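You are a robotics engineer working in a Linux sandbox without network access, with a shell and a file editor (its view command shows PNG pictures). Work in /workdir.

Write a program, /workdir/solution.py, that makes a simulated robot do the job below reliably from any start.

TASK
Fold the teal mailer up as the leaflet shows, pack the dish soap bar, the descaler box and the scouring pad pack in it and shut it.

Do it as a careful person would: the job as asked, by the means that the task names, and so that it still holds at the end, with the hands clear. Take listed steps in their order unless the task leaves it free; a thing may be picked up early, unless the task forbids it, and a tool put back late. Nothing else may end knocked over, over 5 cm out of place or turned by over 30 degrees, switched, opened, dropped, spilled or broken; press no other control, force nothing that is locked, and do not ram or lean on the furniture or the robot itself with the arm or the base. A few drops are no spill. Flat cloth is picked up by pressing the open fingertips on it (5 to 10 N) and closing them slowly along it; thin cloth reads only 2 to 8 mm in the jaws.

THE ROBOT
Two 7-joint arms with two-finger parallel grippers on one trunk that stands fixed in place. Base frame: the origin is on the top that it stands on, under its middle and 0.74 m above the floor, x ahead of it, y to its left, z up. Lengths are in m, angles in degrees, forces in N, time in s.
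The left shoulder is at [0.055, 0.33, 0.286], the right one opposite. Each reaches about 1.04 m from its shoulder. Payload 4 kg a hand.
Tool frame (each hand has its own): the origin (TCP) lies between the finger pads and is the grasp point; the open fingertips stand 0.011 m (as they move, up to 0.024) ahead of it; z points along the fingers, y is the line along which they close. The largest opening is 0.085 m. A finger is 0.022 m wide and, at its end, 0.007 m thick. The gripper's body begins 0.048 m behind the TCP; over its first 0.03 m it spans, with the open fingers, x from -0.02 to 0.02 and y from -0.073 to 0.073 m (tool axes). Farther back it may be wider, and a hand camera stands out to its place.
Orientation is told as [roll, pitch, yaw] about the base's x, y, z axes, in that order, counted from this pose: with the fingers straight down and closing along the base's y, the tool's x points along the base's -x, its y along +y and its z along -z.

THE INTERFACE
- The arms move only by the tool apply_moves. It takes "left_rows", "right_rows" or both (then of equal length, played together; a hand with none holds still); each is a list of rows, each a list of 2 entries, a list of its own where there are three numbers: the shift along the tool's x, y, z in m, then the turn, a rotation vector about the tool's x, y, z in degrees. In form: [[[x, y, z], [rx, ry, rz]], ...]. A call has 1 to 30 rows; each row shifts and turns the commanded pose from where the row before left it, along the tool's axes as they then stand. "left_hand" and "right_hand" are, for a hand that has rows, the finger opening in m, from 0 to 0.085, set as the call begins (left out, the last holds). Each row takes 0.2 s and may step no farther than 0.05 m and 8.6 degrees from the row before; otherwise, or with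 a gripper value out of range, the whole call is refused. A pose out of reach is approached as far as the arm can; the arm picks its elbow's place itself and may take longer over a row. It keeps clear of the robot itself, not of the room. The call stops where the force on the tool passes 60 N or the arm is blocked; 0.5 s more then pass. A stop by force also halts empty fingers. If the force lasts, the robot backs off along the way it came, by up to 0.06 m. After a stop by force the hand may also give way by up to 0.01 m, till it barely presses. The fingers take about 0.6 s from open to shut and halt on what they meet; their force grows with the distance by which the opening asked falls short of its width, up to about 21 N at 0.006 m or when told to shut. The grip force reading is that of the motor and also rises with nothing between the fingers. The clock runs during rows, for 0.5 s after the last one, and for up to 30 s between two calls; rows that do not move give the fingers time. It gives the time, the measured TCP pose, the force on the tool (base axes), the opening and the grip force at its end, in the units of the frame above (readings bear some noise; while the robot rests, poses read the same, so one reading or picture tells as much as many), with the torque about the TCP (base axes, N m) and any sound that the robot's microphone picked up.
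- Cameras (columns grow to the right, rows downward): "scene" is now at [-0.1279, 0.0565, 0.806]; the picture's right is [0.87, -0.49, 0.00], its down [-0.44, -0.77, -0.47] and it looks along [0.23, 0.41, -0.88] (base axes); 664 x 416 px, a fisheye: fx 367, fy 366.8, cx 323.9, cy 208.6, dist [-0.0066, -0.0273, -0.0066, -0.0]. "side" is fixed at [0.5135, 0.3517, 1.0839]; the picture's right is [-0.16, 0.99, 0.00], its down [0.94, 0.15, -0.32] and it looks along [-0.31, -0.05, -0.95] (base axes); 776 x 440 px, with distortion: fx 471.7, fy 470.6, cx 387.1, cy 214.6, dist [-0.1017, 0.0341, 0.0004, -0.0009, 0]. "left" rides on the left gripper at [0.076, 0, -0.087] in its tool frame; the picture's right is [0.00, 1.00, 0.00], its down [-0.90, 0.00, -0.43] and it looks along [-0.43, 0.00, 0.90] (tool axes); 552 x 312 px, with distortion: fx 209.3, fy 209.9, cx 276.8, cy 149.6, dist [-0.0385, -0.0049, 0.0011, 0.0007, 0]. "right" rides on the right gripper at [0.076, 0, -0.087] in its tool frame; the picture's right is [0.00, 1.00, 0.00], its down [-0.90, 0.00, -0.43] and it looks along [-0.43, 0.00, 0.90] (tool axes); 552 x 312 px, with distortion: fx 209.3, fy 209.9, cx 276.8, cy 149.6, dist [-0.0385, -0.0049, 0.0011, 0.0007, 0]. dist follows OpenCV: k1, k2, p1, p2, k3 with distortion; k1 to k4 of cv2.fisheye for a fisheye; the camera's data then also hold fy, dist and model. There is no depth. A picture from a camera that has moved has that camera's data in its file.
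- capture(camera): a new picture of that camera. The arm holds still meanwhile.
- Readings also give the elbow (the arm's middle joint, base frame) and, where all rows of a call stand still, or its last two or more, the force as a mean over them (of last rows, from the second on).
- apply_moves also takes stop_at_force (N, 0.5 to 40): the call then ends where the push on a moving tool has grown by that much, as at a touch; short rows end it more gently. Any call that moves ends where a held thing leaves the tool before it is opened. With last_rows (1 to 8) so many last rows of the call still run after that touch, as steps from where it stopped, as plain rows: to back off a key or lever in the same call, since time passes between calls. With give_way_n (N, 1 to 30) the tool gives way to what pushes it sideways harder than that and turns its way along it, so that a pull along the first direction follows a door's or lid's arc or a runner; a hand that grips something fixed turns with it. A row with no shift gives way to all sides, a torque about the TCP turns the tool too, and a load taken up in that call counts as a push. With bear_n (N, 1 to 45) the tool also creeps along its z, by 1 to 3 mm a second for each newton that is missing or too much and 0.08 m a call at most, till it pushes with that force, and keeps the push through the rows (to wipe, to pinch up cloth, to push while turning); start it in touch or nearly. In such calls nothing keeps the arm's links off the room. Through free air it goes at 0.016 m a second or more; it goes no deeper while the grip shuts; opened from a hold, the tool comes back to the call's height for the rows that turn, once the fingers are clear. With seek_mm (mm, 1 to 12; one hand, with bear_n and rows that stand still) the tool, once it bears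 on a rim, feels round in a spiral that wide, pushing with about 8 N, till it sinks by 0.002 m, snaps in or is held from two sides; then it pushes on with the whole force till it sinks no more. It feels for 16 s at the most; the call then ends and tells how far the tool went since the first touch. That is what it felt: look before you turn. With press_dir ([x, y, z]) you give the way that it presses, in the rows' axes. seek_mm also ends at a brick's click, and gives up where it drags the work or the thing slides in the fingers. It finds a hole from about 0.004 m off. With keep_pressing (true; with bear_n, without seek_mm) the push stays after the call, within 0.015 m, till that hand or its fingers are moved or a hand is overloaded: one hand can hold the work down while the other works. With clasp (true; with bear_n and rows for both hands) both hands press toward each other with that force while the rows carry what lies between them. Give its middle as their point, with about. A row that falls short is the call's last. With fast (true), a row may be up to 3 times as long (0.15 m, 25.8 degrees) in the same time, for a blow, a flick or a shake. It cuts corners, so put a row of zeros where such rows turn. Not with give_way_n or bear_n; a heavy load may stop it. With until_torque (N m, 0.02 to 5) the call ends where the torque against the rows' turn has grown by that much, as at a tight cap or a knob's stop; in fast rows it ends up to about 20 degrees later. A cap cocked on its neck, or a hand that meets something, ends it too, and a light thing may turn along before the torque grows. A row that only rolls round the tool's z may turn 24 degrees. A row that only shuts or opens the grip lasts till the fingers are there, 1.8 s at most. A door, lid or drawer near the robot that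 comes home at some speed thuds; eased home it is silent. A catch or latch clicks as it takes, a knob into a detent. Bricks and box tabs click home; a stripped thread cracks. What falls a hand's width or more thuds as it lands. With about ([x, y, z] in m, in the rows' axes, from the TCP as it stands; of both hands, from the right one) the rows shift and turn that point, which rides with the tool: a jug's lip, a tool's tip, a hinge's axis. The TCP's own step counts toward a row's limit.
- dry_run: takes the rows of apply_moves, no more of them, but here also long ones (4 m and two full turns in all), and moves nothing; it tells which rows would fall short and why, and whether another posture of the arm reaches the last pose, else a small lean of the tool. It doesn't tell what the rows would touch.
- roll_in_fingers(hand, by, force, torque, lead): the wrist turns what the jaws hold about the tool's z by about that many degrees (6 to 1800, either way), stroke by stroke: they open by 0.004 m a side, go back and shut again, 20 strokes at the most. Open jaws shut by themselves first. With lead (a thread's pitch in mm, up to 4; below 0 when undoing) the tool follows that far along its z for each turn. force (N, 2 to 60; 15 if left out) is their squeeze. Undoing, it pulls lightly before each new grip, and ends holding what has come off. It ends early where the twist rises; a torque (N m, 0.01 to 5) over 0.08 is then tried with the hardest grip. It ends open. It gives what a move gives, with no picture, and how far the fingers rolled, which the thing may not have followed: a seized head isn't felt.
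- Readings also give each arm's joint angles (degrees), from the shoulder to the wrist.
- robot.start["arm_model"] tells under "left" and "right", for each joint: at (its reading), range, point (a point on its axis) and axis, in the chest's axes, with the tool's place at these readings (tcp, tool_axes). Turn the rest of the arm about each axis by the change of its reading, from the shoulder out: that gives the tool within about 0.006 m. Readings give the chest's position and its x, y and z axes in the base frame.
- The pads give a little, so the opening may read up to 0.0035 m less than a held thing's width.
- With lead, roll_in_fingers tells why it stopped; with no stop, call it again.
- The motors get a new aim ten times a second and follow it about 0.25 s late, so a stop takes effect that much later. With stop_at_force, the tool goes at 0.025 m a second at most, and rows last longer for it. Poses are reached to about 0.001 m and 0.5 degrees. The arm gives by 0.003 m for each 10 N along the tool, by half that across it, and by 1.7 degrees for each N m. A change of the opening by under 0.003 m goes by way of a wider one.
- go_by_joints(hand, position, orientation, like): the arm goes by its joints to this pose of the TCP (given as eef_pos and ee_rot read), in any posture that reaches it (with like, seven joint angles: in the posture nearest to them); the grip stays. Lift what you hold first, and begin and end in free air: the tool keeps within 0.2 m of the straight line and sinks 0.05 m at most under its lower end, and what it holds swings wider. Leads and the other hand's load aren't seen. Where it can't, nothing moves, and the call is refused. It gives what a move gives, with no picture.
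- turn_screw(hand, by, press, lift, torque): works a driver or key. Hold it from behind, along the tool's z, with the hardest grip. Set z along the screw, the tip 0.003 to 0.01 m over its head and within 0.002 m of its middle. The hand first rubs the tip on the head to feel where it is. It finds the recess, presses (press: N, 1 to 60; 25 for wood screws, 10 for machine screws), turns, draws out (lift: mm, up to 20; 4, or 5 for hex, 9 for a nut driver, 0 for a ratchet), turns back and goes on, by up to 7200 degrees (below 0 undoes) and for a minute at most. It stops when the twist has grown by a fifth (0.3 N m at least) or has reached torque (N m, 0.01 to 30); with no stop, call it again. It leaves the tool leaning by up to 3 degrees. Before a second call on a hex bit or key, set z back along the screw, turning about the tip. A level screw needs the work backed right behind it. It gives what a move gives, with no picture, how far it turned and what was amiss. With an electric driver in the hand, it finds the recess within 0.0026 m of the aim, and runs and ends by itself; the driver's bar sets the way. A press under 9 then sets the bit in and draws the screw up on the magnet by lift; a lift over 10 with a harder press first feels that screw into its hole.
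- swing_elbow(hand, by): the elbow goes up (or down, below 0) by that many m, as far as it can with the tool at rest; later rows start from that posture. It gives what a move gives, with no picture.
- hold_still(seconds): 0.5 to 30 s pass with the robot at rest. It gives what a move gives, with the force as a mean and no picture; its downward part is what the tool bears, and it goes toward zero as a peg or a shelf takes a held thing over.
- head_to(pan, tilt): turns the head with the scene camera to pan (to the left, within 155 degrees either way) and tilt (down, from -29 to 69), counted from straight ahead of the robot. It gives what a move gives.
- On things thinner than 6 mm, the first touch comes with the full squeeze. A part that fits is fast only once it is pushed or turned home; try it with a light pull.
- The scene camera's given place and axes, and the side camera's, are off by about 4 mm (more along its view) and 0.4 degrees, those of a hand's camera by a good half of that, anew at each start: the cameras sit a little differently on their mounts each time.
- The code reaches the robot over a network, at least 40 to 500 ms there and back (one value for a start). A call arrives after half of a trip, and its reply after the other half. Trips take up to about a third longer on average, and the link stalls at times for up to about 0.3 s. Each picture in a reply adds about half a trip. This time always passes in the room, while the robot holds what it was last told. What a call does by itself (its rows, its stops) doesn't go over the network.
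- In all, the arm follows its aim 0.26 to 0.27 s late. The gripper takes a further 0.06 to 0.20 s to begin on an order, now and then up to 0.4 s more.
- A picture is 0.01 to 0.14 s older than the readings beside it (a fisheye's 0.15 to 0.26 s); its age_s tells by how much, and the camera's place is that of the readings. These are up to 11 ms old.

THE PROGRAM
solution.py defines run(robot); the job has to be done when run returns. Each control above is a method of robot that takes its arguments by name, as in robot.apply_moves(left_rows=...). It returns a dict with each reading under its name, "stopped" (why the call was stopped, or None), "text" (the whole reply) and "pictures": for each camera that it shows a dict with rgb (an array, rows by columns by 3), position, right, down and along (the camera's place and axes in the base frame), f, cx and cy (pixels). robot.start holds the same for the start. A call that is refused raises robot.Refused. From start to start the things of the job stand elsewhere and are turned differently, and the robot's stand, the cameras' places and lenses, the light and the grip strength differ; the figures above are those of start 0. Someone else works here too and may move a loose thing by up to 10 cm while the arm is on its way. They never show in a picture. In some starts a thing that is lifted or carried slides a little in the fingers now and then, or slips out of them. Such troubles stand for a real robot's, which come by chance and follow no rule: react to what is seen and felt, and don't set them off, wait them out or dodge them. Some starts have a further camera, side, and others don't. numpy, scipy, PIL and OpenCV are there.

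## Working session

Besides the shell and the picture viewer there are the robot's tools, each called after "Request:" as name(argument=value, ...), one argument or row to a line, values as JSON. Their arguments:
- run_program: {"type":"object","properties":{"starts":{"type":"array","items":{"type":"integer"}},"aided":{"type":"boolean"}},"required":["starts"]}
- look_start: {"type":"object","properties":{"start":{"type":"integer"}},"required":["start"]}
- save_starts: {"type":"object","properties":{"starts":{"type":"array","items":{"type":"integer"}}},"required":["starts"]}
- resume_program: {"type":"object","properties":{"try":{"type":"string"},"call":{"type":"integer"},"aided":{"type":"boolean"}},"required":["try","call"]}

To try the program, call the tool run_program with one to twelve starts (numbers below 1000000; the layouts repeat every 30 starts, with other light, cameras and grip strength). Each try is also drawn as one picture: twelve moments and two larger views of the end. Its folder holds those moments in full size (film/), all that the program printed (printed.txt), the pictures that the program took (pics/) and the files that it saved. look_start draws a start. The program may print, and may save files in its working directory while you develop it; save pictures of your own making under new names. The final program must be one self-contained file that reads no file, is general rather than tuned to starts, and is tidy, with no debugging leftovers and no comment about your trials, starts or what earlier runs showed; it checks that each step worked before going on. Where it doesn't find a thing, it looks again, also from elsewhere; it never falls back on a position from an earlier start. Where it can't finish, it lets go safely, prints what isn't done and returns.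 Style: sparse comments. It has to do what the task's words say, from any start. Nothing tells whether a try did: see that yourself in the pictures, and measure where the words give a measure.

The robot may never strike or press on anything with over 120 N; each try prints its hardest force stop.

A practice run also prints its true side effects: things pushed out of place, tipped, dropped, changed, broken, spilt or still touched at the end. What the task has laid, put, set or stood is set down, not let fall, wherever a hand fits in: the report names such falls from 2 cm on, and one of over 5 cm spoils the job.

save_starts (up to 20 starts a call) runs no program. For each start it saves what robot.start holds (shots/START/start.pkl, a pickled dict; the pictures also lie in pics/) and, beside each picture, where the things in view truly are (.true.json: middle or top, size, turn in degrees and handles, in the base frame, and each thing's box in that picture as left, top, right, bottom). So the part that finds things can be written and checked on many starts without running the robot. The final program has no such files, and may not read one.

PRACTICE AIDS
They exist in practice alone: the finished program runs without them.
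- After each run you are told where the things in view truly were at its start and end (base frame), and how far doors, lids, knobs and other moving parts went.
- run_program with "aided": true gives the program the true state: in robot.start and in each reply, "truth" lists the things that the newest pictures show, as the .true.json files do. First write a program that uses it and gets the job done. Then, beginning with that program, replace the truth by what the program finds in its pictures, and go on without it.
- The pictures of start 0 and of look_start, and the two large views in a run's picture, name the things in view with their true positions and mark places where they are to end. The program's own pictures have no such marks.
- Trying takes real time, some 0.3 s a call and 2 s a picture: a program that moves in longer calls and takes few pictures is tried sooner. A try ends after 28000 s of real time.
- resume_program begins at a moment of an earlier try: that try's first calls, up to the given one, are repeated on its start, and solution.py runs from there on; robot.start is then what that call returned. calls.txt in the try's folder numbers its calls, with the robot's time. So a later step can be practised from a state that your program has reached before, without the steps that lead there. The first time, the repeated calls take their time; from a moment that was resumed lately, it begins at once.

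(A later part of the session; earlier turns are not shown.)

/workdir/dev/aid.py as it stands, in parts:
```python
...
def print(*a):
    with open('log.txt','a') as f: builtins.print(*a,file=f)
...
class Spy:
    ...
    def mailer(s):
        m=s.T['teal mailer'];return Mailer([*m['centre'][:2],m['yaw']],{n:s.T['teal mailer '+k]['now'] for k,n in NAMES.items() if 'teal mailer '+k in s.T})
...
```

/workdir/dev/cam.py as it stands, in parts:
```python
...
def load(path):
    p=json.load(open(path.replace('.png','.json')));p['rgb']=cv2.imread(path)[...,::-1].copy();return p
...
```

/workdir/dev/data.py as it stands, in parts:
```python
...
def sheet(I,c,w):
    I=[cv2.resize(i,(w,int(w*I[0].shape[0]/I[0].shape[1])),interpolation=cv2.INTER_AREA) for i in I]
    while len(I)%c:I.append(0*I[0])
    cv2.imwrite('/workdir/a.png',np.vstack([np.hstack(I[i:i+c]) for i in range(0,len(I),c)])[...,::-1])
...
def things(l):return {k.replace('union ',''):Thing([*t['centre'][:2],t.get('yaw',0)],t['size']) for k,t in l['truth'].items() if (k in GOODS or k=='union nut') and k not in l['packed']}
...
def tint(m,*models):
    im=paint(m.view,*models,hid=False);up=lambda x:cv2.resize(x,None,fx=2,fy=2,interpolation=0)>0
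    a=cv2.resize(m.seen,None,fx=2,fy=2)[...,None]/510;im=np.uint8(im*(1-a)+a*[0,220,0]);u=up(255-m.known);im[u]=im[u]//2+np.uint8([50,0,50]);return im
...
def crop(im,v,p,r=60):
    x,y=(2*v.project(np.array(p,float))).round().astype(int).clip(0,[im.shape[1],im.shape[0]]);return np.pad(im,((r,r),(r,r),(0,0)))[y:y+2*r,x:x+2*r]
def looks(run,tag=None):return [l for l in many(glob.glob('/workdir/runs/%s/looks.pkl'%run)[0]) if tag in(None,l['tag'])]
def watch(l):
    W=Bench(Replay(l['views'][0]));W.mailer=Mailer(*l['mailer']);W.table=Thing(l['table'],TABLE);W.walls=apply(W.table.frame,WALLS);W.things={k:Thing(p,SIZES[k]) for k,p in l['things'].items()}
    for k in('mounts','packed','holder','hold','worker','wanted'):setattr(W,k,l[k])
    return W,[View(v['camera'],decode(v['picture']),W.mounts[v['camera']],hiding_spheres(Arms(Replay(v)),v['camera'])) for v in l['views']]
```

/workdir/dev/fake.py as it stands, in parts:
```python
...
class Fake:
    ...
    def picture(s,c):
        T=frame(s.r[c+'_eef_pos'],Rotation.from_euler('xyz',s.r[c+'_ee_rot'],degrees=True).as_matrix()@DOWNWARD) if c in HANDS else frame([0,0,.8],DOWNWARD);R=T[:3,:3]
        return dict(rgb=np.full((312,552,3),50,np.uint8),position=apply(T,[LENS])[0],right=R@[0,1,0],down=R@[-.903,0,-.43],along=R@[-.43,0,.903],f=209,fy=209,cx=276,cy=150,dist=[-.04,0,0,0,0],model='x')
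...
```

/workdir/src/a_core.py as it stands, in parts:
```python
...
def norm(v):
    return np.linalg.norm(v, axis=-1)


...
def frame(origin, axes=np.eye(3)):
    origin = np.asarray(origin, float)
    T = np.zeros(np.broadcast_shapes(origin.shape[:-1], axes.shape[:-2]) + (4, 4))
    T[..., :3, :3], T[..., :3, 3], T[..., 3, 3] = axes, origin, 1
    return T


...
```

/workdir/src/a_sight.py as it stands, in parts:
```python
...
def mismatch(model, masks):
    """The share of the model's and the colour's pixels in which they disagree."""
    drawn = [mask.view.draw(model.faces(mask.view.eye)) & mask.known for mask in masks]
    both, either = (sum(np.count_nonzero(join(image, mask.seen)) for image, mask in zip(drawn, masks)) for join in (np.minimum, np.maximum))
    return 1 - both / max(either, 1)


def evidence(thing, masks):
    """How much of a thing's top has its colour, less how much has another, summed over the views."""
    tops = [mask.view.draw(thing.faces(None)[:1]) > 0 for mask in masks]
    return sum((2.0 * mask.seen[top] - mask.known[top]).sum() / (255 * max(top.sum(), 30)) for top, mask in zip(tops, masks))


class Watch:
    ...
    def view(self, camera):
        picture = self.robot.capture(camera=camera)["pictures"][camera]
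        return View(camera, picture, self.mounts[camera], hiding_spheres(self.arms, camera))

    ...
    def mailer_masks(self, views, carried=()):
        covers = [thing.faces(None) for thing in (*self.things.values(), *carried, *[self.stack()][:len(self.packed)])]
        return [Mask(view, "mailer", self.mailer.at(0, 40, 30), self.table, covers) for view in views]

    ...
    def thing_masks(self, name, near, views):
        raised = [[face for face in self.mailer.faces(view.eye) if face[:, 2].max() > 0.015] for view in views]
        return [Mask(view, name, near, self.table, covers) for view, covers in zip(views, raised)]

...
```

```bash
cd /workdir && export OMP_NUM_THREADS=1 && cat > dev/t3.py <<'E'
import pickle,numpy as np,cv2
np.set_printoptions(suppress=True,legacy='1.25',linewidth=170)
D=pickle.load(open('/workdir/held2.pkl','rb'));S=np.arange(-20,20.1,.5)
print({np.sign(d[-1]) for d in D})
E=[]
for d,n,light,P,c,tl,side in D:
    g=np.linalg.norm([cv2.Sobel(x,-1,0,1) for x in light],axis=0)
    E.append(np.median(cv2.remap(g,np.float32(P.reshape(81,-1,2)),None,cv2.INTER_LINEAR).reshape(81,4,15),-1))
E=np.array(E);T=np.array([d[4][0] for d in D])
for edges in([0,1,2],[0,2],[1,2],[0,1],[0],[2]):
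  for pw in(1,.5):
    for prior in(0,.002,.005,.01):
        e=S[((E[...,edges]**pw).sum(-1)-prior*S**2).argmax(1)]-T
        print(edges,pw,prior,'mean %.1f sd %.1f'%(e.mean(),e.std()),np.sort(e)[[0,1,2,-3,-2,-1]].round(1))
E
python dev/t3.py
```

```text
{1.0}
[0, 1, 2] 1 0 mean 4.2 sd 6.6 [-8.7 -3.7 -3.4 18.9 19.2 19.7]
[0, 1, 2] 1 0.002 mean 3.6 sd 6.4 [-8.7 -3.7 -3.4 17.3 18.9 19.7]
[0, 1, 2] 1 0.005 mean 2.4 sd 5.6 [-8.7 -3.7 -3.  16.  16.3 19.7]
[0, 1, 2] 1 0.01 mean 2.0 sd 5.1 [-8.7 -3.7 -3.  15.1 15.7 16.3]
[0, 1, 2] 0.5 0 mean 2.4 sd 5.6 [-3.7 -3.5 -3.  16.6 17.3 19.7]
[0, 1, 2] 0.5 0.002 mean 1.2 sd 4.7 [-9.5 -3.7 -3.5 15.1 16.  16.3]
[0, 1, 2] 0.5 0.005 mean 0.2 sd 3.4 [-9.5 -3.7 -3.5 11.  11.4 11.5]
[0, 1, 2] 0.5 0.01 mean -0.1 sd 2.8 [-9.5 -3.7 -3.5  7.9  8.4  8.5]
[0, 2] 1 0 mean 2.2 sd 5.8 [-13.  -10.1  -8.7  16.8  17.3  18.9]
[0, 2] 1 0.002 mean 1.9 sd 5.6 [-13.  -10.1  -8.7  16.8  17.3  18.9]
[0, 2] 1 0.005 mean 1.3 sd 5.0 [-13.  -10.1  -8.7  13.5  15.7  16.2]
[0, 2] 1 0.01 mean 0.9 sd 4.4 [-10.1  -8.7  -4.4  12.6  15.7  15.7]
[0, 2] 0.5 0 mean 0.2 sd 4.3 [-10.1  -9.5  -8.7  12.6  17.2  17.3]
[0, 2] 0.5 0.002 mean -0.4 sd 2.8 [-9.5 -8.7 -3.7  6.8  7.9 12.6]
[0, 2] 0.5 0.005 mean -0.7 sd 2.2 [-9.5 -8.7 -3.7  5.1  6.   6.2]
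[0, 2] 0.5 0.01 mean -0.8 sd 2.0 [-9.5 -5.8 -3.7  4.5  5.1  6. ]
[1, 2] 1 0 mean 4.9 sd 6.6 [-13.  -12.8  -8.7  16.6  19.2  19.2]
[1, 2] 1 0.002 mean 4.7 sd 6.5 [-13.  -12.8  -8.7  16.4  16.6  19.2]
[1, 2] 1 0.005 mean 4.0 sd 6.1 [-13.   -8.7  -5.1  16.3  16.4  19.2]
[1, 2] 1 0.01 mean 3.0 sd 5.5 [-8.7 -8.  -7.3 16.  16.3 19.2]
[1, 2] 0.5 0 mean 3.5 sd 5.7 [-8.7 -3.9 -3.7 16.3 16.6 19.2]
[1, 2] 0.5 0.002 mean 1.9 sd 4.5 [-8.7 -3.9 -3.7 13.  14.8 16.3]
[1, 2] 0.5 0.005 mean 0.7 sd 3.5 [-8.7 -8.  -7.3  8.5  8.9 13. ]
[1, 2] 0.5 0.01 mean 0.2 sd 3.1 [-8.  -7.3 -6.7  7.5  8.1  8.9]
[0, 1] 1 0 mean 6.0 sd 6.9 [-3.2 -3.  -3.  18.9 19.2 19.7]
[0, 1] 1 0.002 mean 5.6 sd 6.7 [-3.2 -3.  -3.  18.  18.9 19.7]
[0, 1] 1 0.005 mean 4.6 sd 6.3 [-3.2 -3.  -3.  17.5 18.  19.7]
[0, 1] 1 0.01 mean 3.6 sd 5.7 [-3.2 -3.  -3.  15.7 16.  16.3]
[0, 1] 0.5 0 mean 6.9 sd 7.1 [-3.2 -3.  -3.  18.9 19.2 19.7]
[0, 1] 0.5 0.002 mean 4.7 sd 6.5 [-3.2 -3.  -3.  18.  19.2 19.7]
[0, 1] 0.5 0.005 mean 2.6 sd 5.0 [-4.2 -3.2 -3.  15.1 15.6 16.3]
[0, 1] 0.5 0.01 mean 1.1 sd 3.5 [-4.2 -3.2 -3.  11.  11.4 12.6]
[0] 1 0 mean 4.0 sd 6.3 [-18.2  -3.5  -3.   17.3  18.9  21.1]
[0] 1 0.002 mean 4.0 sd 5.9 [-3.5 -3.2 -3.  16.8 17.3 18.9]
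[0] 1 0.005 mean 3.7 sd 5.7 [-3.5 -3.2 -3.  16.2 16.8 18.9]
[0] 1 0.01 mean 3.1 sd 5.2 [-4.2 -3.5 -3.2 14.4 15.7 15.7]
[0] 0.5 0 mean 4.0 sd 6.3 [-18.2  -3.5  -3.   17.3  18.9  21.1]
[0] 0.5 0.002 mean 3.0 sd 5.1 [-4.2 -3.5 -3.2 14.4 15.7 15.7]
[0] 0.5 0.005 mean 1.6 sd 4.2 [-4.2 -3.5 -3.2 12.6 12.6 15.7]
[0] 0.5 0.01 mean 0.4 sd 2.9 [-5.8 -4.2 -3.5  8.4  9.7 11.6]
[2] 1 0 mean -2.3 sd 3.5 [-13.  -12.9 -12.8   3.    3.1  14.2]
[2] 1 0.002 mean -2.5 sd 3.2 [-13.  -12.9 -12.8   2.7   3.    3.1]
[2] 1 0.005 mean -2.3 sd 3.0 [-13.  -12.8 -12.    2.7   3.    3.1]
[2] 1 0.01 mean -2.2 sd 2.9 [-13.  -12.8 -10.1   2.7   3.    3.1]
[2] 0.5 0 mean -2.3 sd 3.5 [-13.  -12.9 -12.8   3.    3.1  14.2]
[2] 0.5 0.002 mean -2.3 sd 3.0 [-13.  -12.8 -12.    2.7   3.    3.1]
[2] 0.5 0.005 mean -2.2 sd 2.9 [-13.  -12.8 -10.1   2.7   3.    3.1]
[2] 0.5 0.01 mean -1.9 sd 2.3 [-10.   -8.7  -8.    2.4   2.7   3.1]
```

```bash
cd /workdir && awk '/== packing the dish/,/== packing the desc/' runs/079_start114/log.txt | grep -v '^  see' | cut -c1-150; echo; awk '/== packing the dish/,/== shutting/' runs/079_start145/log.txt | grep -v '^  see' | cut -c1-150; echo;  awk '/== packing the dish/,/== packing the sc/' runs/079_start149/log.txt | grep -v '^  see' | cut -c1-150; grep -B3 -A3 "not in sight" runs/079_start146/log.txt runs/079_start133/log.txt -h | cut -c1-170
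```

```text
== packing the dish soap bar
rake l
aside di 1 48 109
packing the dish soap bar: the dish soap bar is not where it was
packing the dish soap bar: the dish soap bar is not where it was
packing the dish soap bar: the dish soap bar is not where it was
rake l
aside di 1 48 107
found dis -17 541 121 e12
carry left 4 [  0.294  -0.013 -73.835]
set_up l 294 -13 -74 [0] 0.083 None 37.9 s
held 0.5 [1.2 0.1 9.3]
== packing the descaler box

== packing the dish soap bar
set_up l 300 64 -236 [0] 0.082 None 1.6 s
packing the dish soap bar: the fingers met something above the dish soap bar
found dis 65 631 -4 e5
rake l
aside di 6 63 -2
found dis 63 570 -2 e5
set_up l 300 64 -236 [0] 0.082 None 2.0 s
held -3.5 [1.2 0.4 8.8]
== packing the descaler box
set_up l 301 64 -236 [0] 0.1 None 1.2 s
held 1.0 [-0.8  0.1  7. ]
== packing the scouring pad pack
   >> left hand out of reach, approached as far as the arm can: row 2 (row 2: the arm would meet the robot's body; short by 0.005 m and 0.0 degrees)
packing the scouring pad pack: the left arm fell short of its aim
   >> left hand out of reach, approached as far as the arm can: row 1 (row 1: the arm would meet the robot's body; short by 0.005 m and 0.0 degrees)
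packing the scouring pad pack: the left arm fell short of its aim
rake l
aside sc 8 23 7
found sco 213 277 29 e2
carry left 4 [   0.277    0.086 -224.925]
set_up r 277 86 -225 [0] 0.092 None 36.3 s
held 2.0 [-0.1  0.1  6.9]
== shutting the lid

== packing the dish soap bar
packing the dish soap bar: the dish soap bar is not where it was
rake l
aside di 15 53 28
found dis 168 472 9 e3
packing the dish soap bar: the dish soap bar is not where it was
carry left 4 [ 0.359 -0.252 91.347]
set_up l 359 -252 91 [1] 0.064 None 26.9 s
aside di 27 1 30
set_up l 357 -250 91 [0] 0.055 None 1.7 s
held -0.5 [-0.6 -0.1  5.2]
== packing the descaler box
set_up l 359 -250 91 [0] 0.035 None 1.0 s
packing the descaler box: the fingers did not get hold of the descaler box
found des 180 349 30 e5
aside de 27 4 330
set_up l 359 -249 91 [0] 0.052 None 1.3 s
held -1.0 [-0.9 -0.2  8.1]
== packing the scouring pad pack
carry left 4 [  0.267  -0.271 257.27 ]
  see slr 0.02 e-1,1,-0 #202 t405 L0.0,0.1,-0.0 R-0.1,-0.1,0.2 M266,-220,-114 
set_up r 267 -271 257 [0, 0] 0.023 (array([-45., -52.,  62.]), array([-0., -0.]), 0) 64.8 s
folding the ears in: the mailer is not in sight
 see slr 0.03 {be+=-4 fe+=-10} e1,1,0 #232 t459 L0.2,0.1,0.0 R-0.1,0.1,0.4 M266,-271,-103 fr=84 ba=76
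  see slr 0.02 e1,2,0 #239 t470 L0.0,0.2,-0.0 R0.0,-0.3,0.1 M266,-271,-103 
set_up r 267 -272 257 [0, 0] 0.023 (array([-45., -52.,  62.]), array([-0., -0.]), 0) 21.1 s
--
carry left 3 [  0.296  -0.262 263.054]
  see slr 0.02 e-2,0,0 #214 t368 L0.0,0.0,-0.1 R0.1,0.2,0.1 M296,-260,-121 
set_up r 296 -262 263 [0, 0] 0.023 (array([-45., -52.,  62.]), array([-0., -0.]), 0) 72.2 s
folding the ears in: the mailer is not in sight
 see slr 0.03 {be+=-3 fe+=-11} e1,-1,0 #245 t414 L0.0,0.3,0.4 R-0.0,0.3,0.2 M297,-262,-97 ba=75
  see slr 0.02 e1,0,0 #252 t423 L0.3,0.2,-0.1 R0.2,-0.0,-0.3 M297,-262,-97 
set_up r 297 -263 263 [0, 0] 0.023 (array([-45., -52.,  62.]), array([-0., -0.]), 0) 20.8 s
```

```bash
cd /workdir && export OMP_NUM_THREADS=1 && cat > dev/t1.py <<'E'
import sys;sys.path.insert(0,'/workdir/dev')
from data import *
I=[]
for run,a,b in(('079_start146',203,231),('079_start133',215,244)):
    l=[l for l in looks(run,'see') if a<=l['n']<=b][0]
    W,V=watch(l);M=W.mailer_masks(V);print(l['n'],[v.camera for v in V],[round(mismatch(W.mailer,[m]),2) for m in M],[np.count_nonzero(m.seen) for m in M],W.holder)
    I+=[tint(m,W.mailer) for m in M]
sheet(I,2,640)
E
python dev/t1.py
```

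```text
215 ['scene', 'right'] [0.08, 0.55] [7735, 10603] left
227 ['scene', 'right'] [0.07, 0.56] [7918, 8986] left
```

View /workdir/a.png

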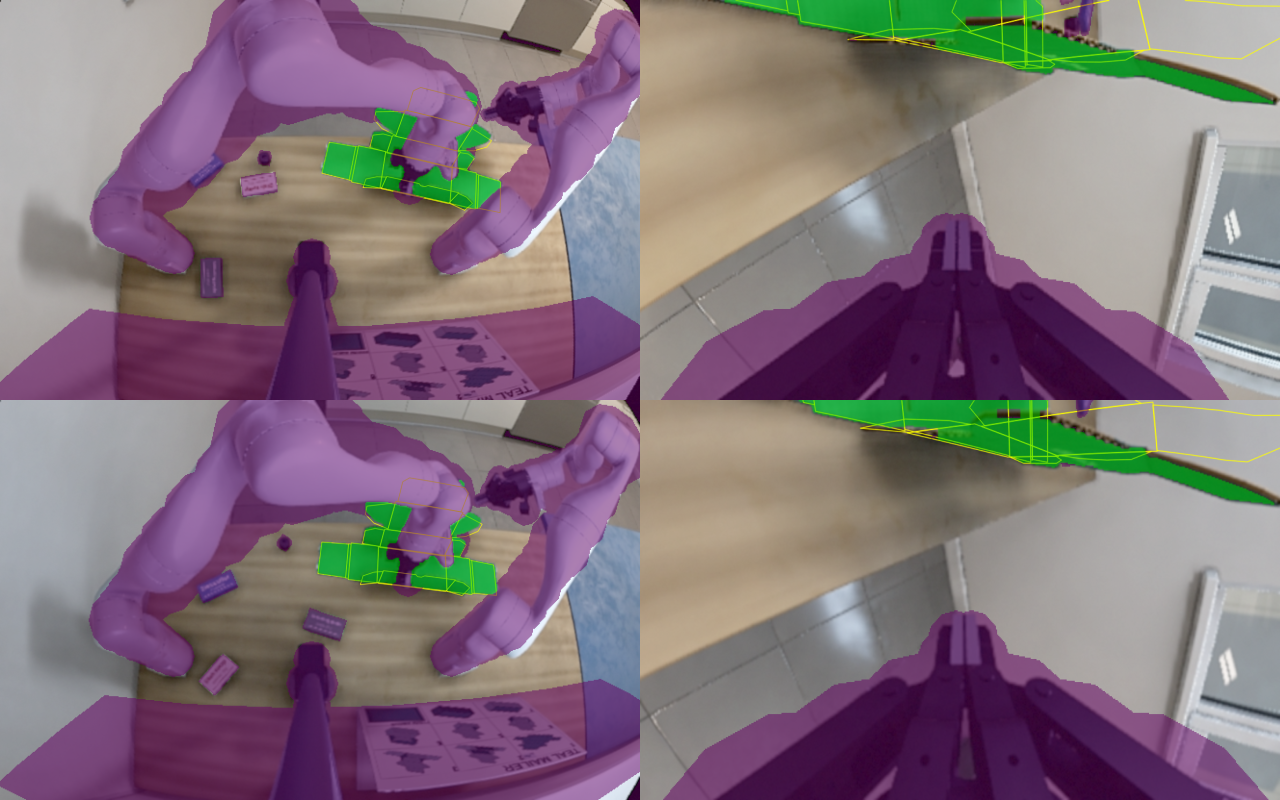

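```bash
cd /workdir && sed -n '1,147p;155,209p;240,506p' src/a_core.py
```

```text
"""Folds the teal mailer, packs the three goods into it and shuts it."""
from collections import namedtuple
from contextlib import suppress

import cv2
import numpy as np
from scipy.ndimage import uniform_filter1d
from scipy.spatial import cKDTree
from scipy.spatial.transform import Rotation

HANDS = ("left", "right")
ORIGIN = (0, 0, 0)
UP = np.array([0.0, 0.0, 1.0])
DOWNWARD = np.diag([-1.0, 1.0, -1.0])
TIP = 0.024


class Trouble(Exception):
    """A step could not be done."""


class NoRoom(Trouble):
    """Something has to be moved first."""


class FellShort(Trouble):
    """An arm did not reach its aim."""


def sin(a):
    return np.sin(np.radians(a))


def cos(a):
    return np.cos(np.radians(a))


def wrap(a):
    return (a + 180) % 360 - 180


def heading(v):
    return np.degrees(np.arctan2(v[..., 1], v[..., 0]))


def norm(v):
    return np.linalg.norm(v, axis=-1)


def unit(v):
    v = np.asarray(v, float)
    return v / np.maximum(norm(v), 1e-12)[..., None]


def vec(*parts):
    return np.stack(np.broadcast_arrays(*parts), -1).astype(float)


def rot(vector):
    vector = np.asarray(vector, float)
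    return Rotation.from_rotvec(vector.reshape(-1, 3), degrees=True).as_matrix().reshape(*vector.shape, 3)


def frame(origin, axes=np.eye(3)):
    origin = np.asarray(origin, float)
    T = np.zeros(np.broadcast_shapes(origin.shape[:-1], axes.shape[:-2]) + (4, 4))
    T[..., :3, :3], T[..., :3, 3], T[..., 3, 3] = axes, origin, 1
    return T


def lying(place):
    place = np.asarray(place, float)
    return frame(place * [1, 1, 0], rot(place * [0, 0, 1]))


def apply(T, points):
    return np.asarray(points) @ np.swapaxes(T[..., :3, :3], -1, -2) + T[..., None, :3, 3]


def turn_between(a, b):
    return Rotation.from_matrix(a[:3, :3].T @ b[:3, :3]).as_rotvec(degrees=True)


def between(a, b, step, angle=6):
    shift, turn = (b - a)[:3, 3], turn_between(a, b)
    n = int(np.ceil(max(norm(shift) / step, norm(turn) / angle, 1)))
    t = np.arange(1, n + 1)[:, None] / n
    return frame(a[:3, 3] + shift * t, a[:3, :3] @ rot(turn * t))


def hand_at(point, lean=(0, 0), camera=0, by=(0, 0, TIP)):
    """The pose with the tool's point `by` on a point (mm), the wrist leaning so and the camera on that side."""
    lean = np.asarray(lean, float)
    R = rot(vec(-lean[..., 1], lean[..., 0], 0)) @ rot(vec(0, 0, np.add(camera, 180))) @ DOWNWARD
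    return frame(np.asarray(point) / 1000 - R @ by, R)


def poke(point, normal, lean, camera):
    """The pose in which the shut fingertips touch a face with this outward normal."""
    pose = hand_at(point, lean, camera)
    return frame(normal * (np.abs(normal @ pose[:3, :2]) @ [0.011, 0.0065])) @ pose


def other(hand):
    return HANDS[hand == "left"]


# ---------------------------------------------------------------- the mailer
# Flat blank in mm: u to the right, v towards the lid. name: parent, hinge point, hinge axis, outline.

def blank():
    def mirrored(*half):
        return [*half] + [(-u, v) for u, v in half[::-1]]

    panels = {
        "base": (None, (0, 0), (1, 0), mirrored((93.4, -52.5), (93.4, 52.5))),
        "front": ("base", (0, -52.5), (-1, 0), mirrored((5, -116), (11, -125), (90, -125), (90, -52.5))),
        "back": ("base", (0, 52.5), (1, 0), mirrored((90, 52.5), (90, 125))),
        "lid": ("back", (0, 125), (1, 0), mirrored((82, 125), (82, 227))),
        "tuck": ("lid", (0, 227), (1, 0), mirrored((77, 227), (77, 283), (64, 296))),
    }
    ear = [(90, 56), (136.6, 56), (136.6, 107), (113, 121.5), (90, 121.5)]
    halves = {
        "front ear": ("front", 90, [(u, -v) for u, v in ear[::-1]]),
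        "back ear": ("back", 90, ear),
        "wing": ("lid", 82, [(82, 128), (120, 143), (144.5, 171), (144.5, 199), (82, 222)]),
        "side": ("base", 93.4, [(93.4, -53.5), (166.3, -53.5), (166.3, 53.5), (93.4, 53.5)]),
        "top": ("side", 166.3, [(166.3, -50), (173.1, -50), (173.1, 50), (166.3, 50)]),
        "inner": ("top", 173.1, [(173.1, -49), (243, -46.5), (243, 46.5), (173.1, 49)]),
    }
    for s in (1, -1):
        for name, (parent, hinge, outline) in halves.items():
            panels[name, s] = ((parent, s) if parent in halves else parent, (s * hinge, 0), (0, -s),
                               [(s * u, v) for u, v in outline[::s]])
    return panels


def scatter(outline, step=18):
    corners = np.array(outline, np.float32)
    rim = [a + (b - a) * t for a, b in zip(corners, np.roll(corners, -1, 0))
           for t in np.arange(0, 1, 1 / np.ceil(norm(b - a) / step))]
    (u0, v0), (u1, v1) = corners.min(0), corners.max(0)
    inside = [(u, v) for u in np.arange(u0, u1, step) for v in np.arange(v0, v1, step)
              if cv2.pointPolygonTest(corners, (float(u), float(v)), True) > step / 3]
    return np.array(rim + inside)


HINGES, AXES = (np.array([(*panel[i], 0) for panel in PANELS.values()]) for i in (1, 2))
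RIMS = np.array([vec(*rim(panel[3]).T, 0) for panel in PANELS.values()]) / 1000


class Mailer:
    """Where the mailer lies, how far each crease is bent, and the angle and slack to expect of it."""

    def __init__(self, place, folds=None, expected=None):
        self.place = np.array(place, float)
        self.folds, self.expected = dict.fromkeys(PANELS, 0.0) | (folds or {}), expected or {}
        self.frame = lying(self.place)
        self.axes = self.frame[:3, :3]

    def bent(self, folds, slack=2):
        return Mailer(self.place, self.folds | folds, self.expected | {name: (folds[name], slack) for name in folds})

    def moved(self, place):
        return Mailer(place, self.folds, self.expected)

    def shifted(self, u, v):
        return self.moved((*self.at(u, v, 0)[:2], self.place[2]))

    def at(self, u, v, z):
        return self.frame[:3, 3] + self.axes @ [u, v, z] / 1000

    def local(self, point):
        return (point - self.frame[:3, 3]) @ self.axes * 1000

    def frames(self):
        frames = {None: self.frame @ frame(0.0015 * UP)}
        bends = frame(HINGES / 1000, rot(AXES * [[self.folds[name]] for name in PANELS])) @ frame(-HINGES / 1000)
        for name, bend in zip(PANELS, bends):
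            frames[name] = frames[PANELS[name][0]] @ bend
        return frames

    def faces(self, eye):
        frames = np.array([*self.frames().values()][1:])
        facing = np.sign(((eye - frames[:, :3, 3]) * frames[:, :3, 2]).sum(-1))
        return apply(frames, RIMS + 0.0015 * facing[:, None, None] * UP)

    def cloud(self, names=PANELS, above=0.008):
        frames = self.frames()
        points = np.vstack([apply(frames[n], vec(*SPOTS[n].T, 0) / 1000) for n in names])
        return points[points[:, 2] > above]

    def distance(self, place):
        return norm((self.place - place)[..., :2]) + 0.002 * np.abs(wrap(self.place[2] - place[..., 2]))


GOODS = {"dish soap bar": (0.085, 0.046, 0.017), "descaler box": (0.095, 0.045, 0.016), "scouring pad pack": (0.09, 0.048, 0.016)}
SQUARE = [(-0.5, -0.5), (0.5, -0.5), (0.5, 0.5), (-0.5, 0.5)]
BLOCK = np.array([rim([(*a, 1) for a in SQUARE])]
                 + [rim([(*a, 0), (*b, 0), (*b, 1), (*a, 1)]) for a, b in zip(SQUARE, np.roll(SQUARE, 1, 0))])



def clearance(centres, spheres):
    """For each pose, the gap between the arm's spheres and other spheres."""
    square = (centres ** 2).sum(-1)[..., None] - 2 * centres @ np.swapaxes(spheres[..., :3], -1, -2)
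    square += (spheres[..., None, :, :3] ** 2).sum(-1)
    gaps = (np.sqrt(np.maximum(square, 0)) - spheres[..., None, :, 3]).min(-1)
    return (gaps - RADII[:centres.shape[-2]]).min(-1)


def gaps_to_points(centres, points):
    return np.minimum(cKDTree(points).query(centres, distance_upper_bound=0.25)[0], 0.25) - RADII[:centres.shape[-2]]


def clearance_to_points(centres, points, first=0):
    return gaps_to_points(centres, points)[..., first:].min(-1)


def posture(hand, path):
    """Joint angles along a path, with the elbow up and the wrist flipped only where it would near its stops."""
    R = path[..., :3, :3]
    to_wrist = path[..., :3, 3] - WRIST * R[..., 2] - SHOULDER[hand]
    reach = np.clip(norm(to_wrist), 0.11, 0.734)
    pan = heading(to_wrist)
    bend = np.degrees(np.arccos((reach ** 2 - UPPER_ARM ** 2 - FOREARM ** 2) / (2 * UPPER_ARM * FOREARM)))
    dip = np.degrees(np.arccos(unit(to_wrist)[..., 2]) - np.arcsin(FOREARM * sin(bend) / reach))
    fore, across = vec(cos(pan) * sin(dip + bend), sin(pan) * sin(dip + bend), cos(dip + bend)), vec(-sin(pan), cos(pan), 0)
    M = np.stack([np.cross(across, fore), across, fore], -2) @ R
    raw = heading(M[..., :, 2])
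    twist = np.unwrap(raw, period=180)
    roll = np.unwrap(raw - twist - heading(M[..., 2, :]), period=360)
    nod = np.degrees(np.arccos(np.clip(M[..., 2, 2], -1, 1))) * cos(twist - raw)

    def centred(a):
        return a - 360 * np.round((a.max(-1) + a.min(-1)) / 720)[..., None]

    one, two = (vec(-pan, dip, 0, bend, centred(twist + flip), nod * cos(flip), centred(roll + flip)) for flip in (0, 180))
    strain = [(np.abs(q[..., 4::2]) - [20, 0]).max((-1, -2), keepdims=True, initial=150) + (q[..., -1:, 5:6] < 0) for q in (one, two)]
    return np.where(strain[0] <= strain[1], one, two)


def arm_centres(hand, pose, elbow):
    grip = apply(pose, HAND[:, :3])
    wrist = grip[..., -1, :]
    links = ([wrist + (elbow - wrist) * t for t in (0.2, 0.4, 0.6, 0.8, 1)]
             + [elbow + (SHOULDER[hand] - elbow) * t for t in (0.15, 0.3, 0.45, 0.6)])
    return np.concatenate([grip, np.stack(links, -2)], -2)


def forward(hand, joints):
    """The tool's pose and the elbow at these joint angles."""
    q = np.moveaxis(np.asarray(joints, float), -1, 0)
    upper = rot(vec(0, 0, -q[0])) @ rot(vec(0, q[1], 0))
    fore = upper @ rot(vec(0, 0, q[2])) @ rot(vec(0, q[3], 0))
    tool = fore @ rot(vec(0, 0, q[4])) @ rot(vec(0, q[5], 0)) @ rot(vec(0, 0, q[6] + 180))
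    elbow = SHOULDER[hand] + UPPER_ARM * upper[..., 2]
    return frame(elbow + FOREARM * fore[..., 2] + WRIST * tool[..., 2], tool), elbow


def arm_at(hand, joints):
    return arm_centres(hand, *forward(hand, joints))


def own_room(hand, centres):
    x, y, z = np.moveaxis(centres, -1, 0).astype(np.float32, order="C")
    upper_arm = norm(centres[..., [0, 0, 6, 7, 7], :] - centres[..., [-1, -2, -2, -1, -3], :]).min(-1)
    gaps = [(z - RADII)[..., 4:].min(-1) + 0.01, upper_arm - 0.12]
    for name, (a, b, low, high, radius) in COLUMNS.items():
        if name == other(hand):
            high, radius = high + 0.13, radius + 0.03
        gap = np.sqrt((x - a) ** 2 + (y - b) ** 2 + (z - z.clip(low, high)) ** 2) - RADII
        gaps.append(gap[..., :len(HAND) if name == hand else None].min(-1) - radius)
    return np.min(gaps, 0)


def arm_shape(hand, path):
    """Sphere centres of the arm along a path, and how much room (m) it has to its limits in each pose."""
    q = posture(hand, path)
    elbow = SHOULDER[hand] + UPPER_ARM * vec(cos(q[..., 0]) * sin(q[..., 1]), -sin(q[..., 0]) * sin(q[..., 1]), cos(q[..., 1]))
    centres = arm_centres(hand, path, elbow)
    reach = norm(centres[..., len(HAND) - 1, :] - SHOULDER[hand])
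    spare = ([185, 115, 165] - np.abs(q[..., 4:])).min(-1)
    return centres, np.min([reach - 0.25, 0.725 - reach, spare * 0.002, own_room(hand, centres)], 0)


def as_spheres(centres):
    return vec(*np.moveaxis(centres, -1, 0), RADII[:centres.shape[-2]])


class Arms:
    """Moves the two arms by absolute poses."""

    def __init__(self, robot):
        self.robot, self.reading, self.clicks, self.barred = robot, robot.start, 0, []
        self.aim = {hand: self.pose(hand) for hand in HANDS}
        self.asked = {hand: self.opening(hand) for hand in HANDS}

    def pose(self, hand):
        R = Rotation.from_euler("xyz", self.reading[hand + "_ee_rot"], degrees=True).as_matrix()
        return frame(self.reading[hand + "_eef_pos"], R @ DOWNWARD)

    def joints(self, hand):
        return SENSE[hand] * self.reading[hand + "_joint angles"]

    def spheres(self, hand):
        return as_spheres(arm_centres(hand, self.pose(hand), np.array(self.reading[hand + "_elbow"])))

    def force(self, hand):
        return np.array(self.reading.get(hand + "_mean force", self.reading[hand + "_wrist_force"]))

    def opening(self, hand):
        return self.reading[hand + "_gripper_width"]

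    def holds(self, hand):
        return self.opening(hand) > self.asked[hand] + 0.0015

    def shape(self, hand, path):
        """As arm_shape, with no room near a pose at which this arm has fallen short."""
        centres, room = arm_shape(hand, path)
        for pose in (pose for arm, pose in self.barred if arm == hand):
            room = np.minimum(room, norm(centres[..., :len(HAND), :] - apply(pose, HAND[:, :3])).max(-1) - 0.05)
        return centres, room

    def play(self, hand, path, grip=None, **options):
        """Plays one pose a row. Tells whether it ran to the end."""
        holding = self.holds(hand) and self.asked[hand] == 0 and grip is None
        if grip is not None:
            self.asked[hand] = options[hand + "_hand"] = float(grip)
        while len(path):
            part = np.array(path[:30])
            rows = [[((b - a)[:3, 3] @ a[:3, :3]).tolist(), turn_between(a, b).tolist()]
                    for a, b in zip([self.aim[hand], *part], part)]
            try:
                self.reading = self.robot.apply_moves(**{hand + "_rows": rows}, **options)
            except self.robot.Refused as refusal:
                raise Trouble(str(refusal)) from None
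            self.clicks += self.reading["text"].count("click")
            options.pop(hand + "_hand", None)
            stopped, pose = self.reading["stopped"], self.pose(hand)
            off = max(norm((pose - part[-1])[:3, 3]), 0.002 * norm(turn_between(pose, part[-1])))
            short = off > 0.012 and "out of reach" in self.reading["text"]
            adrift = off > 0.0045 and norm(self.force(hand)) < 3
            self.aim[hand] = pose if stopped or short or adrift or "bear_n" in options else part[-1]
            if not stopped:
                if short:
                    self.barred.append((hand, pose))
                    raise FellShort(f"the {hand} arm fell short of its aim")
                path = path[30:]
            elif "left the tool" in stopped and not holding:
                path = path[norm((part - pose)[:, :3, 3]).argmin() + 1:]
            elif "as much as was asked" in stopped:
                return False
            else:
                raise Trouble(stopped)
        return True

    def follow(self, hand, stations, step=0.012, angle=6, grip=None, **options):
        stations = [self.aim[hand]] + list(stations)
        path = [pose for a, b in zip(stations, stations[1:]) for pose in between(a, b, step, angle)]
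        return self.play(hand, path, grip, **options)

    def shift(self, hand, by, step=0.012, **options):
        return self.follow(hand, [frame(by) @ self.aim[hand]], step, **options)

    def back_off(self, hand, distance):
        self.shift(hand, -distance * self.aim[hand][:3, 2], 0.02)

    def wait(self, hand, rows=4, grip=None, **options):
        self.play(hand, [self.aim[hand]] * rows, grip, **options)

    def feel(self, hand, by, force=3, step=0.001):
        """Tells whether the hand touched something on this way."""
        return not self.shift(hand, by, step, stop_at_force=force)

    def swing(self, hand, joints, pose=None, splits=2):
        """Goes by the joints; a refused leg is halved, and at last followed in rows."""
        pose = forward(hand, joints)[0] if pose is None else pose
        angles = Rotation.from_matrix(pose[:3, :3] @ DOWNWARD).as_euler("xyz", degrees=True)
        try:
            self.reading = self.robot.go_by_joints(hand=hand, position=pose[:3, 3].tolist(),
                                                   orientation=angles.tolist(), like=(SENSE[hand] * joints).tolist())
        except self.robot.Refused:
            if not splits:
                return self.follow(hand, [*forward(hand, np.linspace(self.joints(hand), joints, 6))[0][1:-1], pose], 0.03, 8)
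            self.swing(hand, (self.joints(hand) + joints) / 2, None, splits - 1)
            return self.swing(hand, joints, pose, splits - 1)
        self.aim[hand] = self.pose(hand) if self.reading["stopped"] else pose
        if self.reading["stopped"]:
            raise Trouble(self.reading["stopped"])

    def gaps(self, hand, centres, points):
        return np.stack([clearance(centres, self.spheres(other(hand))), clearance_to_points(centres, points),
                         centres[..., 0, 2] - 0.03, own_room(hand, centres) + 0.015], -1)

    def way_out(self, hand, pose, points, grip):
        """A pose in free air that a straight move joins to this one."""
        ways = unit([UP, -pose[:3, 2]] + [[cos(a), sin(a), z] for a in range(0, 360, 30) for z in (0.25, 1, 2.5)])
        lengths = np.arange(0, 0.2, 0.015)
        poses = frame(ways[:, None] * lengths[:, None]) @ pose
        centres, room = arm_shape(hand, poses)
        fingers = [apply(poses, HAND[:4, :3] * [1, 0.5, 1] + [0, y, 0]) for y in (grip / 2, -grip / 2)]
        gaps = [self.gaps(hand, centres, points), room[..., None] + 0.06] + [gaps_to_points(part, points) for part in (centres, *fingers)]
        gaps = np.minimum(np.concatenate(gaps, -1), 0.07)
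        squeeze = np.maximum.accumulate(np.maximum(np.minimum(gaps[:, :1], 0.02) - gaps, 0).max(-1), 1)
        return poses.reshape(-1, 4, 4)[np.argmax(gaps.min(-1) - 5 * squeeze - 0.05 * lengths)]

    def ease(self, hand):
        """Takes a downward push off."""
        for _ in range(4):
            push = self.force(hand)[2]
            if push < 4:
                break
            self.aim[hand] = self.pose(hand)
            self.shift(hand, UP * min(0.0004 * push + 0.002, 0.014), 0.007)
            self.aim[hand] = self.pose(hand)

    def leave(self, hand, points):
        with suppress(FellShort):
            self.ease(hand)
            self.follow(hand, [self.way_out(hand, self.aim[hand], points, self.opening(hand))], 0.03)

    def travel(self, hand, path, points, grip=0):
        """Goes round the other arm, the mast and these points to free air before a path, in a posture that suits it."""
        self.leave(hand, points)
        if self.opening(hand) > 0.01:
            self.wait(hand, 1, 0)
        if self.opening(hand) > 0.0015:
            self.wait(hand, 3, 0)
        if self.holds(hand):
            self.wait(hand, 3, 0.06)
            self.shift(hand, 0.06 * UP)
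            raise Trouble(f"the {hand} fingers shut on something")
        entry = self.way_out(hand, path[0], points, grip)
        start, end = self.joints(hand), posture(hand, np.array([entry, *path]))[0]
        wanted = np.minimum(self.gaps(hand, arm_at(hand, [start, end]), points).min(0) - 0.005, [0.03, 0.06, 0.03, 0.03])

        def lack(vias):
            stops = np.array([start, *vias, end])
            legs = arm_at(hand, np.linspace(stops[:-1], stops[1:], 20))
            tips = legs[..., 0, :]
            return max((wanted - self.gaps(hand, legs, points)).max(), (tips[[0, -1]].min(0) - tips)[..., 2].max() - 0.04,
                       norm(tips - np.linspace(tips[0], tips[-1], 20)).max() - 0.17)

        rng = np.random.default_rng(0)
        best = lack([]), []
        for count in (1, 2, 2, 3, 3):
            vias = np.linspace(start, end, count + 2)[1:-1]
            least = lack(vias)
            for _ in range(120):
                if best[0] <= 0:
                    break
                trial = np.clip(vias + rng.normal(0, rng.choice([4, 10, 20]), vias.shape), -STOPS, STOPS)
                least, vias = min((least, vias), (lack(trial), trial), key=lambda way: way[0])
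                best = min(best, (least, vias), key=lambda way: way[0])
        if best[0] > 0.02:
            raise Trouble(f"no free way for the {hand} arm")
        for a, b in zip([start, *best[1]], [*best[1], end]):
            line = np.linspace(a, b, 21)[1:]
            need = np.cumsum(np.abs(b - a).max() / 20 / np.interp(self.gaps(hand, arm_at(hand, line), points)[:, 1], [0.04, 0.2], [18, 90]))
            legs = int(np.ceil(need[-1]))
            for via in line[np.searchsorted(need, need[-1] * np.arange(1, legs) / legs)]:
                self.swing(hand, via)
            self.swing(hand, b, entry if b is end else None)
        self.follow(hand, [entry] * 2, 0.025)

    def approach(self, hand, pose, grip=None):
        way = (self.aim[hand] - pose)[:3, 3]
        self.follow(hand, [self.aim[hand]] * (2 if grip else 0) + [frame(way * t) @ pose for t in (0.2, 0.06, 0)], 0.025, grip=grip)
```

```bash
cd /workdir && grep -n -A2 -B3 'lost' runs/079_start142/log.txt | cut -c1-130 | grep -v '^[0-9]*-  see.*M.*ZZZ' | head -70
```

```text
24-  see sr 0.02 e1,-2,1 #128 t215 L5.4,7.9,29.3 R0.1,0.1,0.1 M339,-243,55 
25-over #133 t230 L5.2,7.0,29.1 R-1.7,-5.1,10.1 M339,-241,57 fr=148 fe+=-29 fe-=-29
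26- see sr 0.04 {fr=84 fe+=-9 fe-=8} e-0,-1,-0 #140 t239 L4.6,6.4,28.3 R0.2,-0.1,-0.3 M339,-242,57 fr=83 fe+=-11 fe-=-11
27:lost dish soap bar
28- see srsr 0.04 {fr=84 fe+=-9 fe-=-5} e-0,-2,-0 #154 t259 L0.1,0.1,0.0 R0.1,-0.0,0.0 M338,-240,57 
29:lost dish soap bar
30- see slsrsr 0.03 {fr=85 fe+=-8 fe-=-3} e-0,-2,-0 #159 t265 L0.1,-0.0,-0.0 R0.0,0.3,-0.0 M338,-240,57 
31-found dis 164 268 46 e2
--
96-   >> heard: click, click
97-g9.1 z7.7 #500 t892 L0.7,0.1,0.7 R-1.2,-4.4,17.0 M315,-132,-30 t+=80 i+=100
98- see slr 0.02 {s+=89 t+=82 i+=97} e0,-0,-0 #510 t902 L0.2,0.1,-0.1 R-0.1,-0.1,0.2 M314,-132,-30 
99:lost dish soap bar
100- see srslr 0.04 {s+=90 t+=81 i+=97} e0,2,-0 #528 t933 L-0.0,-0.1,0.0 R0.1,0.1,-0.2 M314,-132,-30 
101:lost dish soap bar
102- see slsrslr 0.04 {s+=90 t+=82 i+=97} e0,2,-0 #533 t940 L0.0,0.1,0.2 R-0.0,0.3,0.0 M314,-132,-30 
103-found dis 164 268 45 e2
--
123-rake r
124-aside di 16 27 46
125-  see slr 0.04 e1,3,1 #693 t1211 L-0.3,0.1,0.1 R-0.1,-0.2,0.1 M321,-130,-79 
126:lost dish soap bar
127-  see slslr 0.04 e3,3,1 #699 t1218 L0.1,-0.1,0.0 R0.1,0.2,0.3 M321,-130,-79 
128:lost dish soap bar
129-  see slslslr 0.04 e3,3,1 #704 t1224 L0.0,0.1,-0.0 R0.2,0.1,-0.0 M321,-130,-79 
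130:lost dish soap bar
131-  see srslslsl 0.02 e4,3,1 #709 t1230 L0.0,0.1,0.1 R-0.0,0.2,0.1 M321,-130,-79 
132:lost dish soap bar
133-  see srsrslsl 0.02 e4,3,1 #714 t1238 L0.0,-0.1,-0.0 R0.1,-0.0,-0.2 M321,-130,-79 
134:lost dish soap bar
135-  see slsrsrsl 0.02 e3,3,1 #719 t1245 L0.2,0.0,-0.4 R-0.3,-0.1,-0.1 M321,-130,-79 
136:lost dish soap bar
137-  see slslsrsr 0.02 e2,4,0 #724 t1252 L0.0,-0.1,-0.0 R0.1,0.2,0.2 M321,-130,-79 
138:lost dish soap bar
139-  see srslslsr 0.02 e2,4,0 #729 t1258 L0.0,0.2,0.2 R-0.1,-0.1,0.0 M321,-130,-79 
140:lost dish soap bar
141-  see srsrslsl 0.03 e1,2,-0 #737 t1269 L-0.2,0.1,0.1 R-0.1,0.0,0.1 M321,-130,-79 
142:lost dish soap bar
143-  see slsrsrsl 0.03 e1,4,-1 #742 t1277 L-0.1,-0.0,-0.2 R0.1,0.2,-0.1 M321,-130,-79 
144:lost dish soap bar
145-  see slslsrsr 0.03 e1,3,-0 #747 t1283 L0.2,0.4,0.2 R0.0,-0.2,-0.0 M321,-130,-79 
146:lost dish soap bar
147-  see srslslsr 0.03 e0,4,-1 #753 t1294 L0.0,0.1,-0.3 R-0.1,0.2,0.2 M321,-130,-79 
148-found dis 263 376 45 e3
```

```bash
cd /workdir && export OMP_NUM_THREADS=1 && cat > dev/t1.py <<'E'
import sys;sys.path.insert(0,'/workdir/dev')
from data import *
I=[];name='dish soap bar'
for l in looks('079_start142','see'):
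    if l['n'] not in(140,693,699,704,719,753):continue
    W,V=watch(l);t=things(l)[name];M=W.thing_masks(name,t.frame[:3,3],V[:2]);M2=W.thing_masks(name,W.mailer.frame[:3,3],V)
    print(l['n'],t.place.round(2),[v.camera[0] for v in V],[round(evidence(t,[m]),2) for m in M],[round(evidence(t,[m]),2) for m in M2])
    for m in M2[:2]:I+=[crop(cv2.resize(m.view.picture['rgb'],None,fx=2,fy=2),m.view,t.frame[:3,3],110),crop(tint(m),m.view,t.frame[:3,3],110)]
sheet(I,8,165)
E
python dev/t1.py
```

```text
140 [ 0.16  0.27 45.  ] ['s', 'r'] [0.22, -0.98] [0.22, -0.98]
693 [ 0.26  0.37 48.  ] ['s', 'l', 'r'] [-0.46, -0.62] [-0.46, -0.62, 0.0]
699 [ 0.26  0.37 48.  ] ['s', 'l', 's', 'l', 'r'] [-0.46, -0.82] [-0.46, -0.82, -0.46, -0.62, 0.0]
704 [ 0.26  0.37 48.  ] ['s', 'l', 's', 'l', 's', 'l', 'r'] [-0.48, -0.97] [-0.48, -0.97, -0.46, -0.82, -0.46, -0.62, 0.0]
719 [ 0.26  0.37 48.  ] ['s', 'l', 's', 'r', 's', 'r', 's', 'l'] [-0.23, 0.0] [-0.23, 0.0, -0.25, 0.0, 0.13, 0.0, -0.48, -0.97]
753 [ 0.26  0.37 48.  ] ['s', 'r', 's', 'l', 's', 'l', 's', 'r'] [0.34, 0.0] [0.34, 0.0, 0.16, 0.0, 0.07, 0.0, 0.35, 0.0]
```

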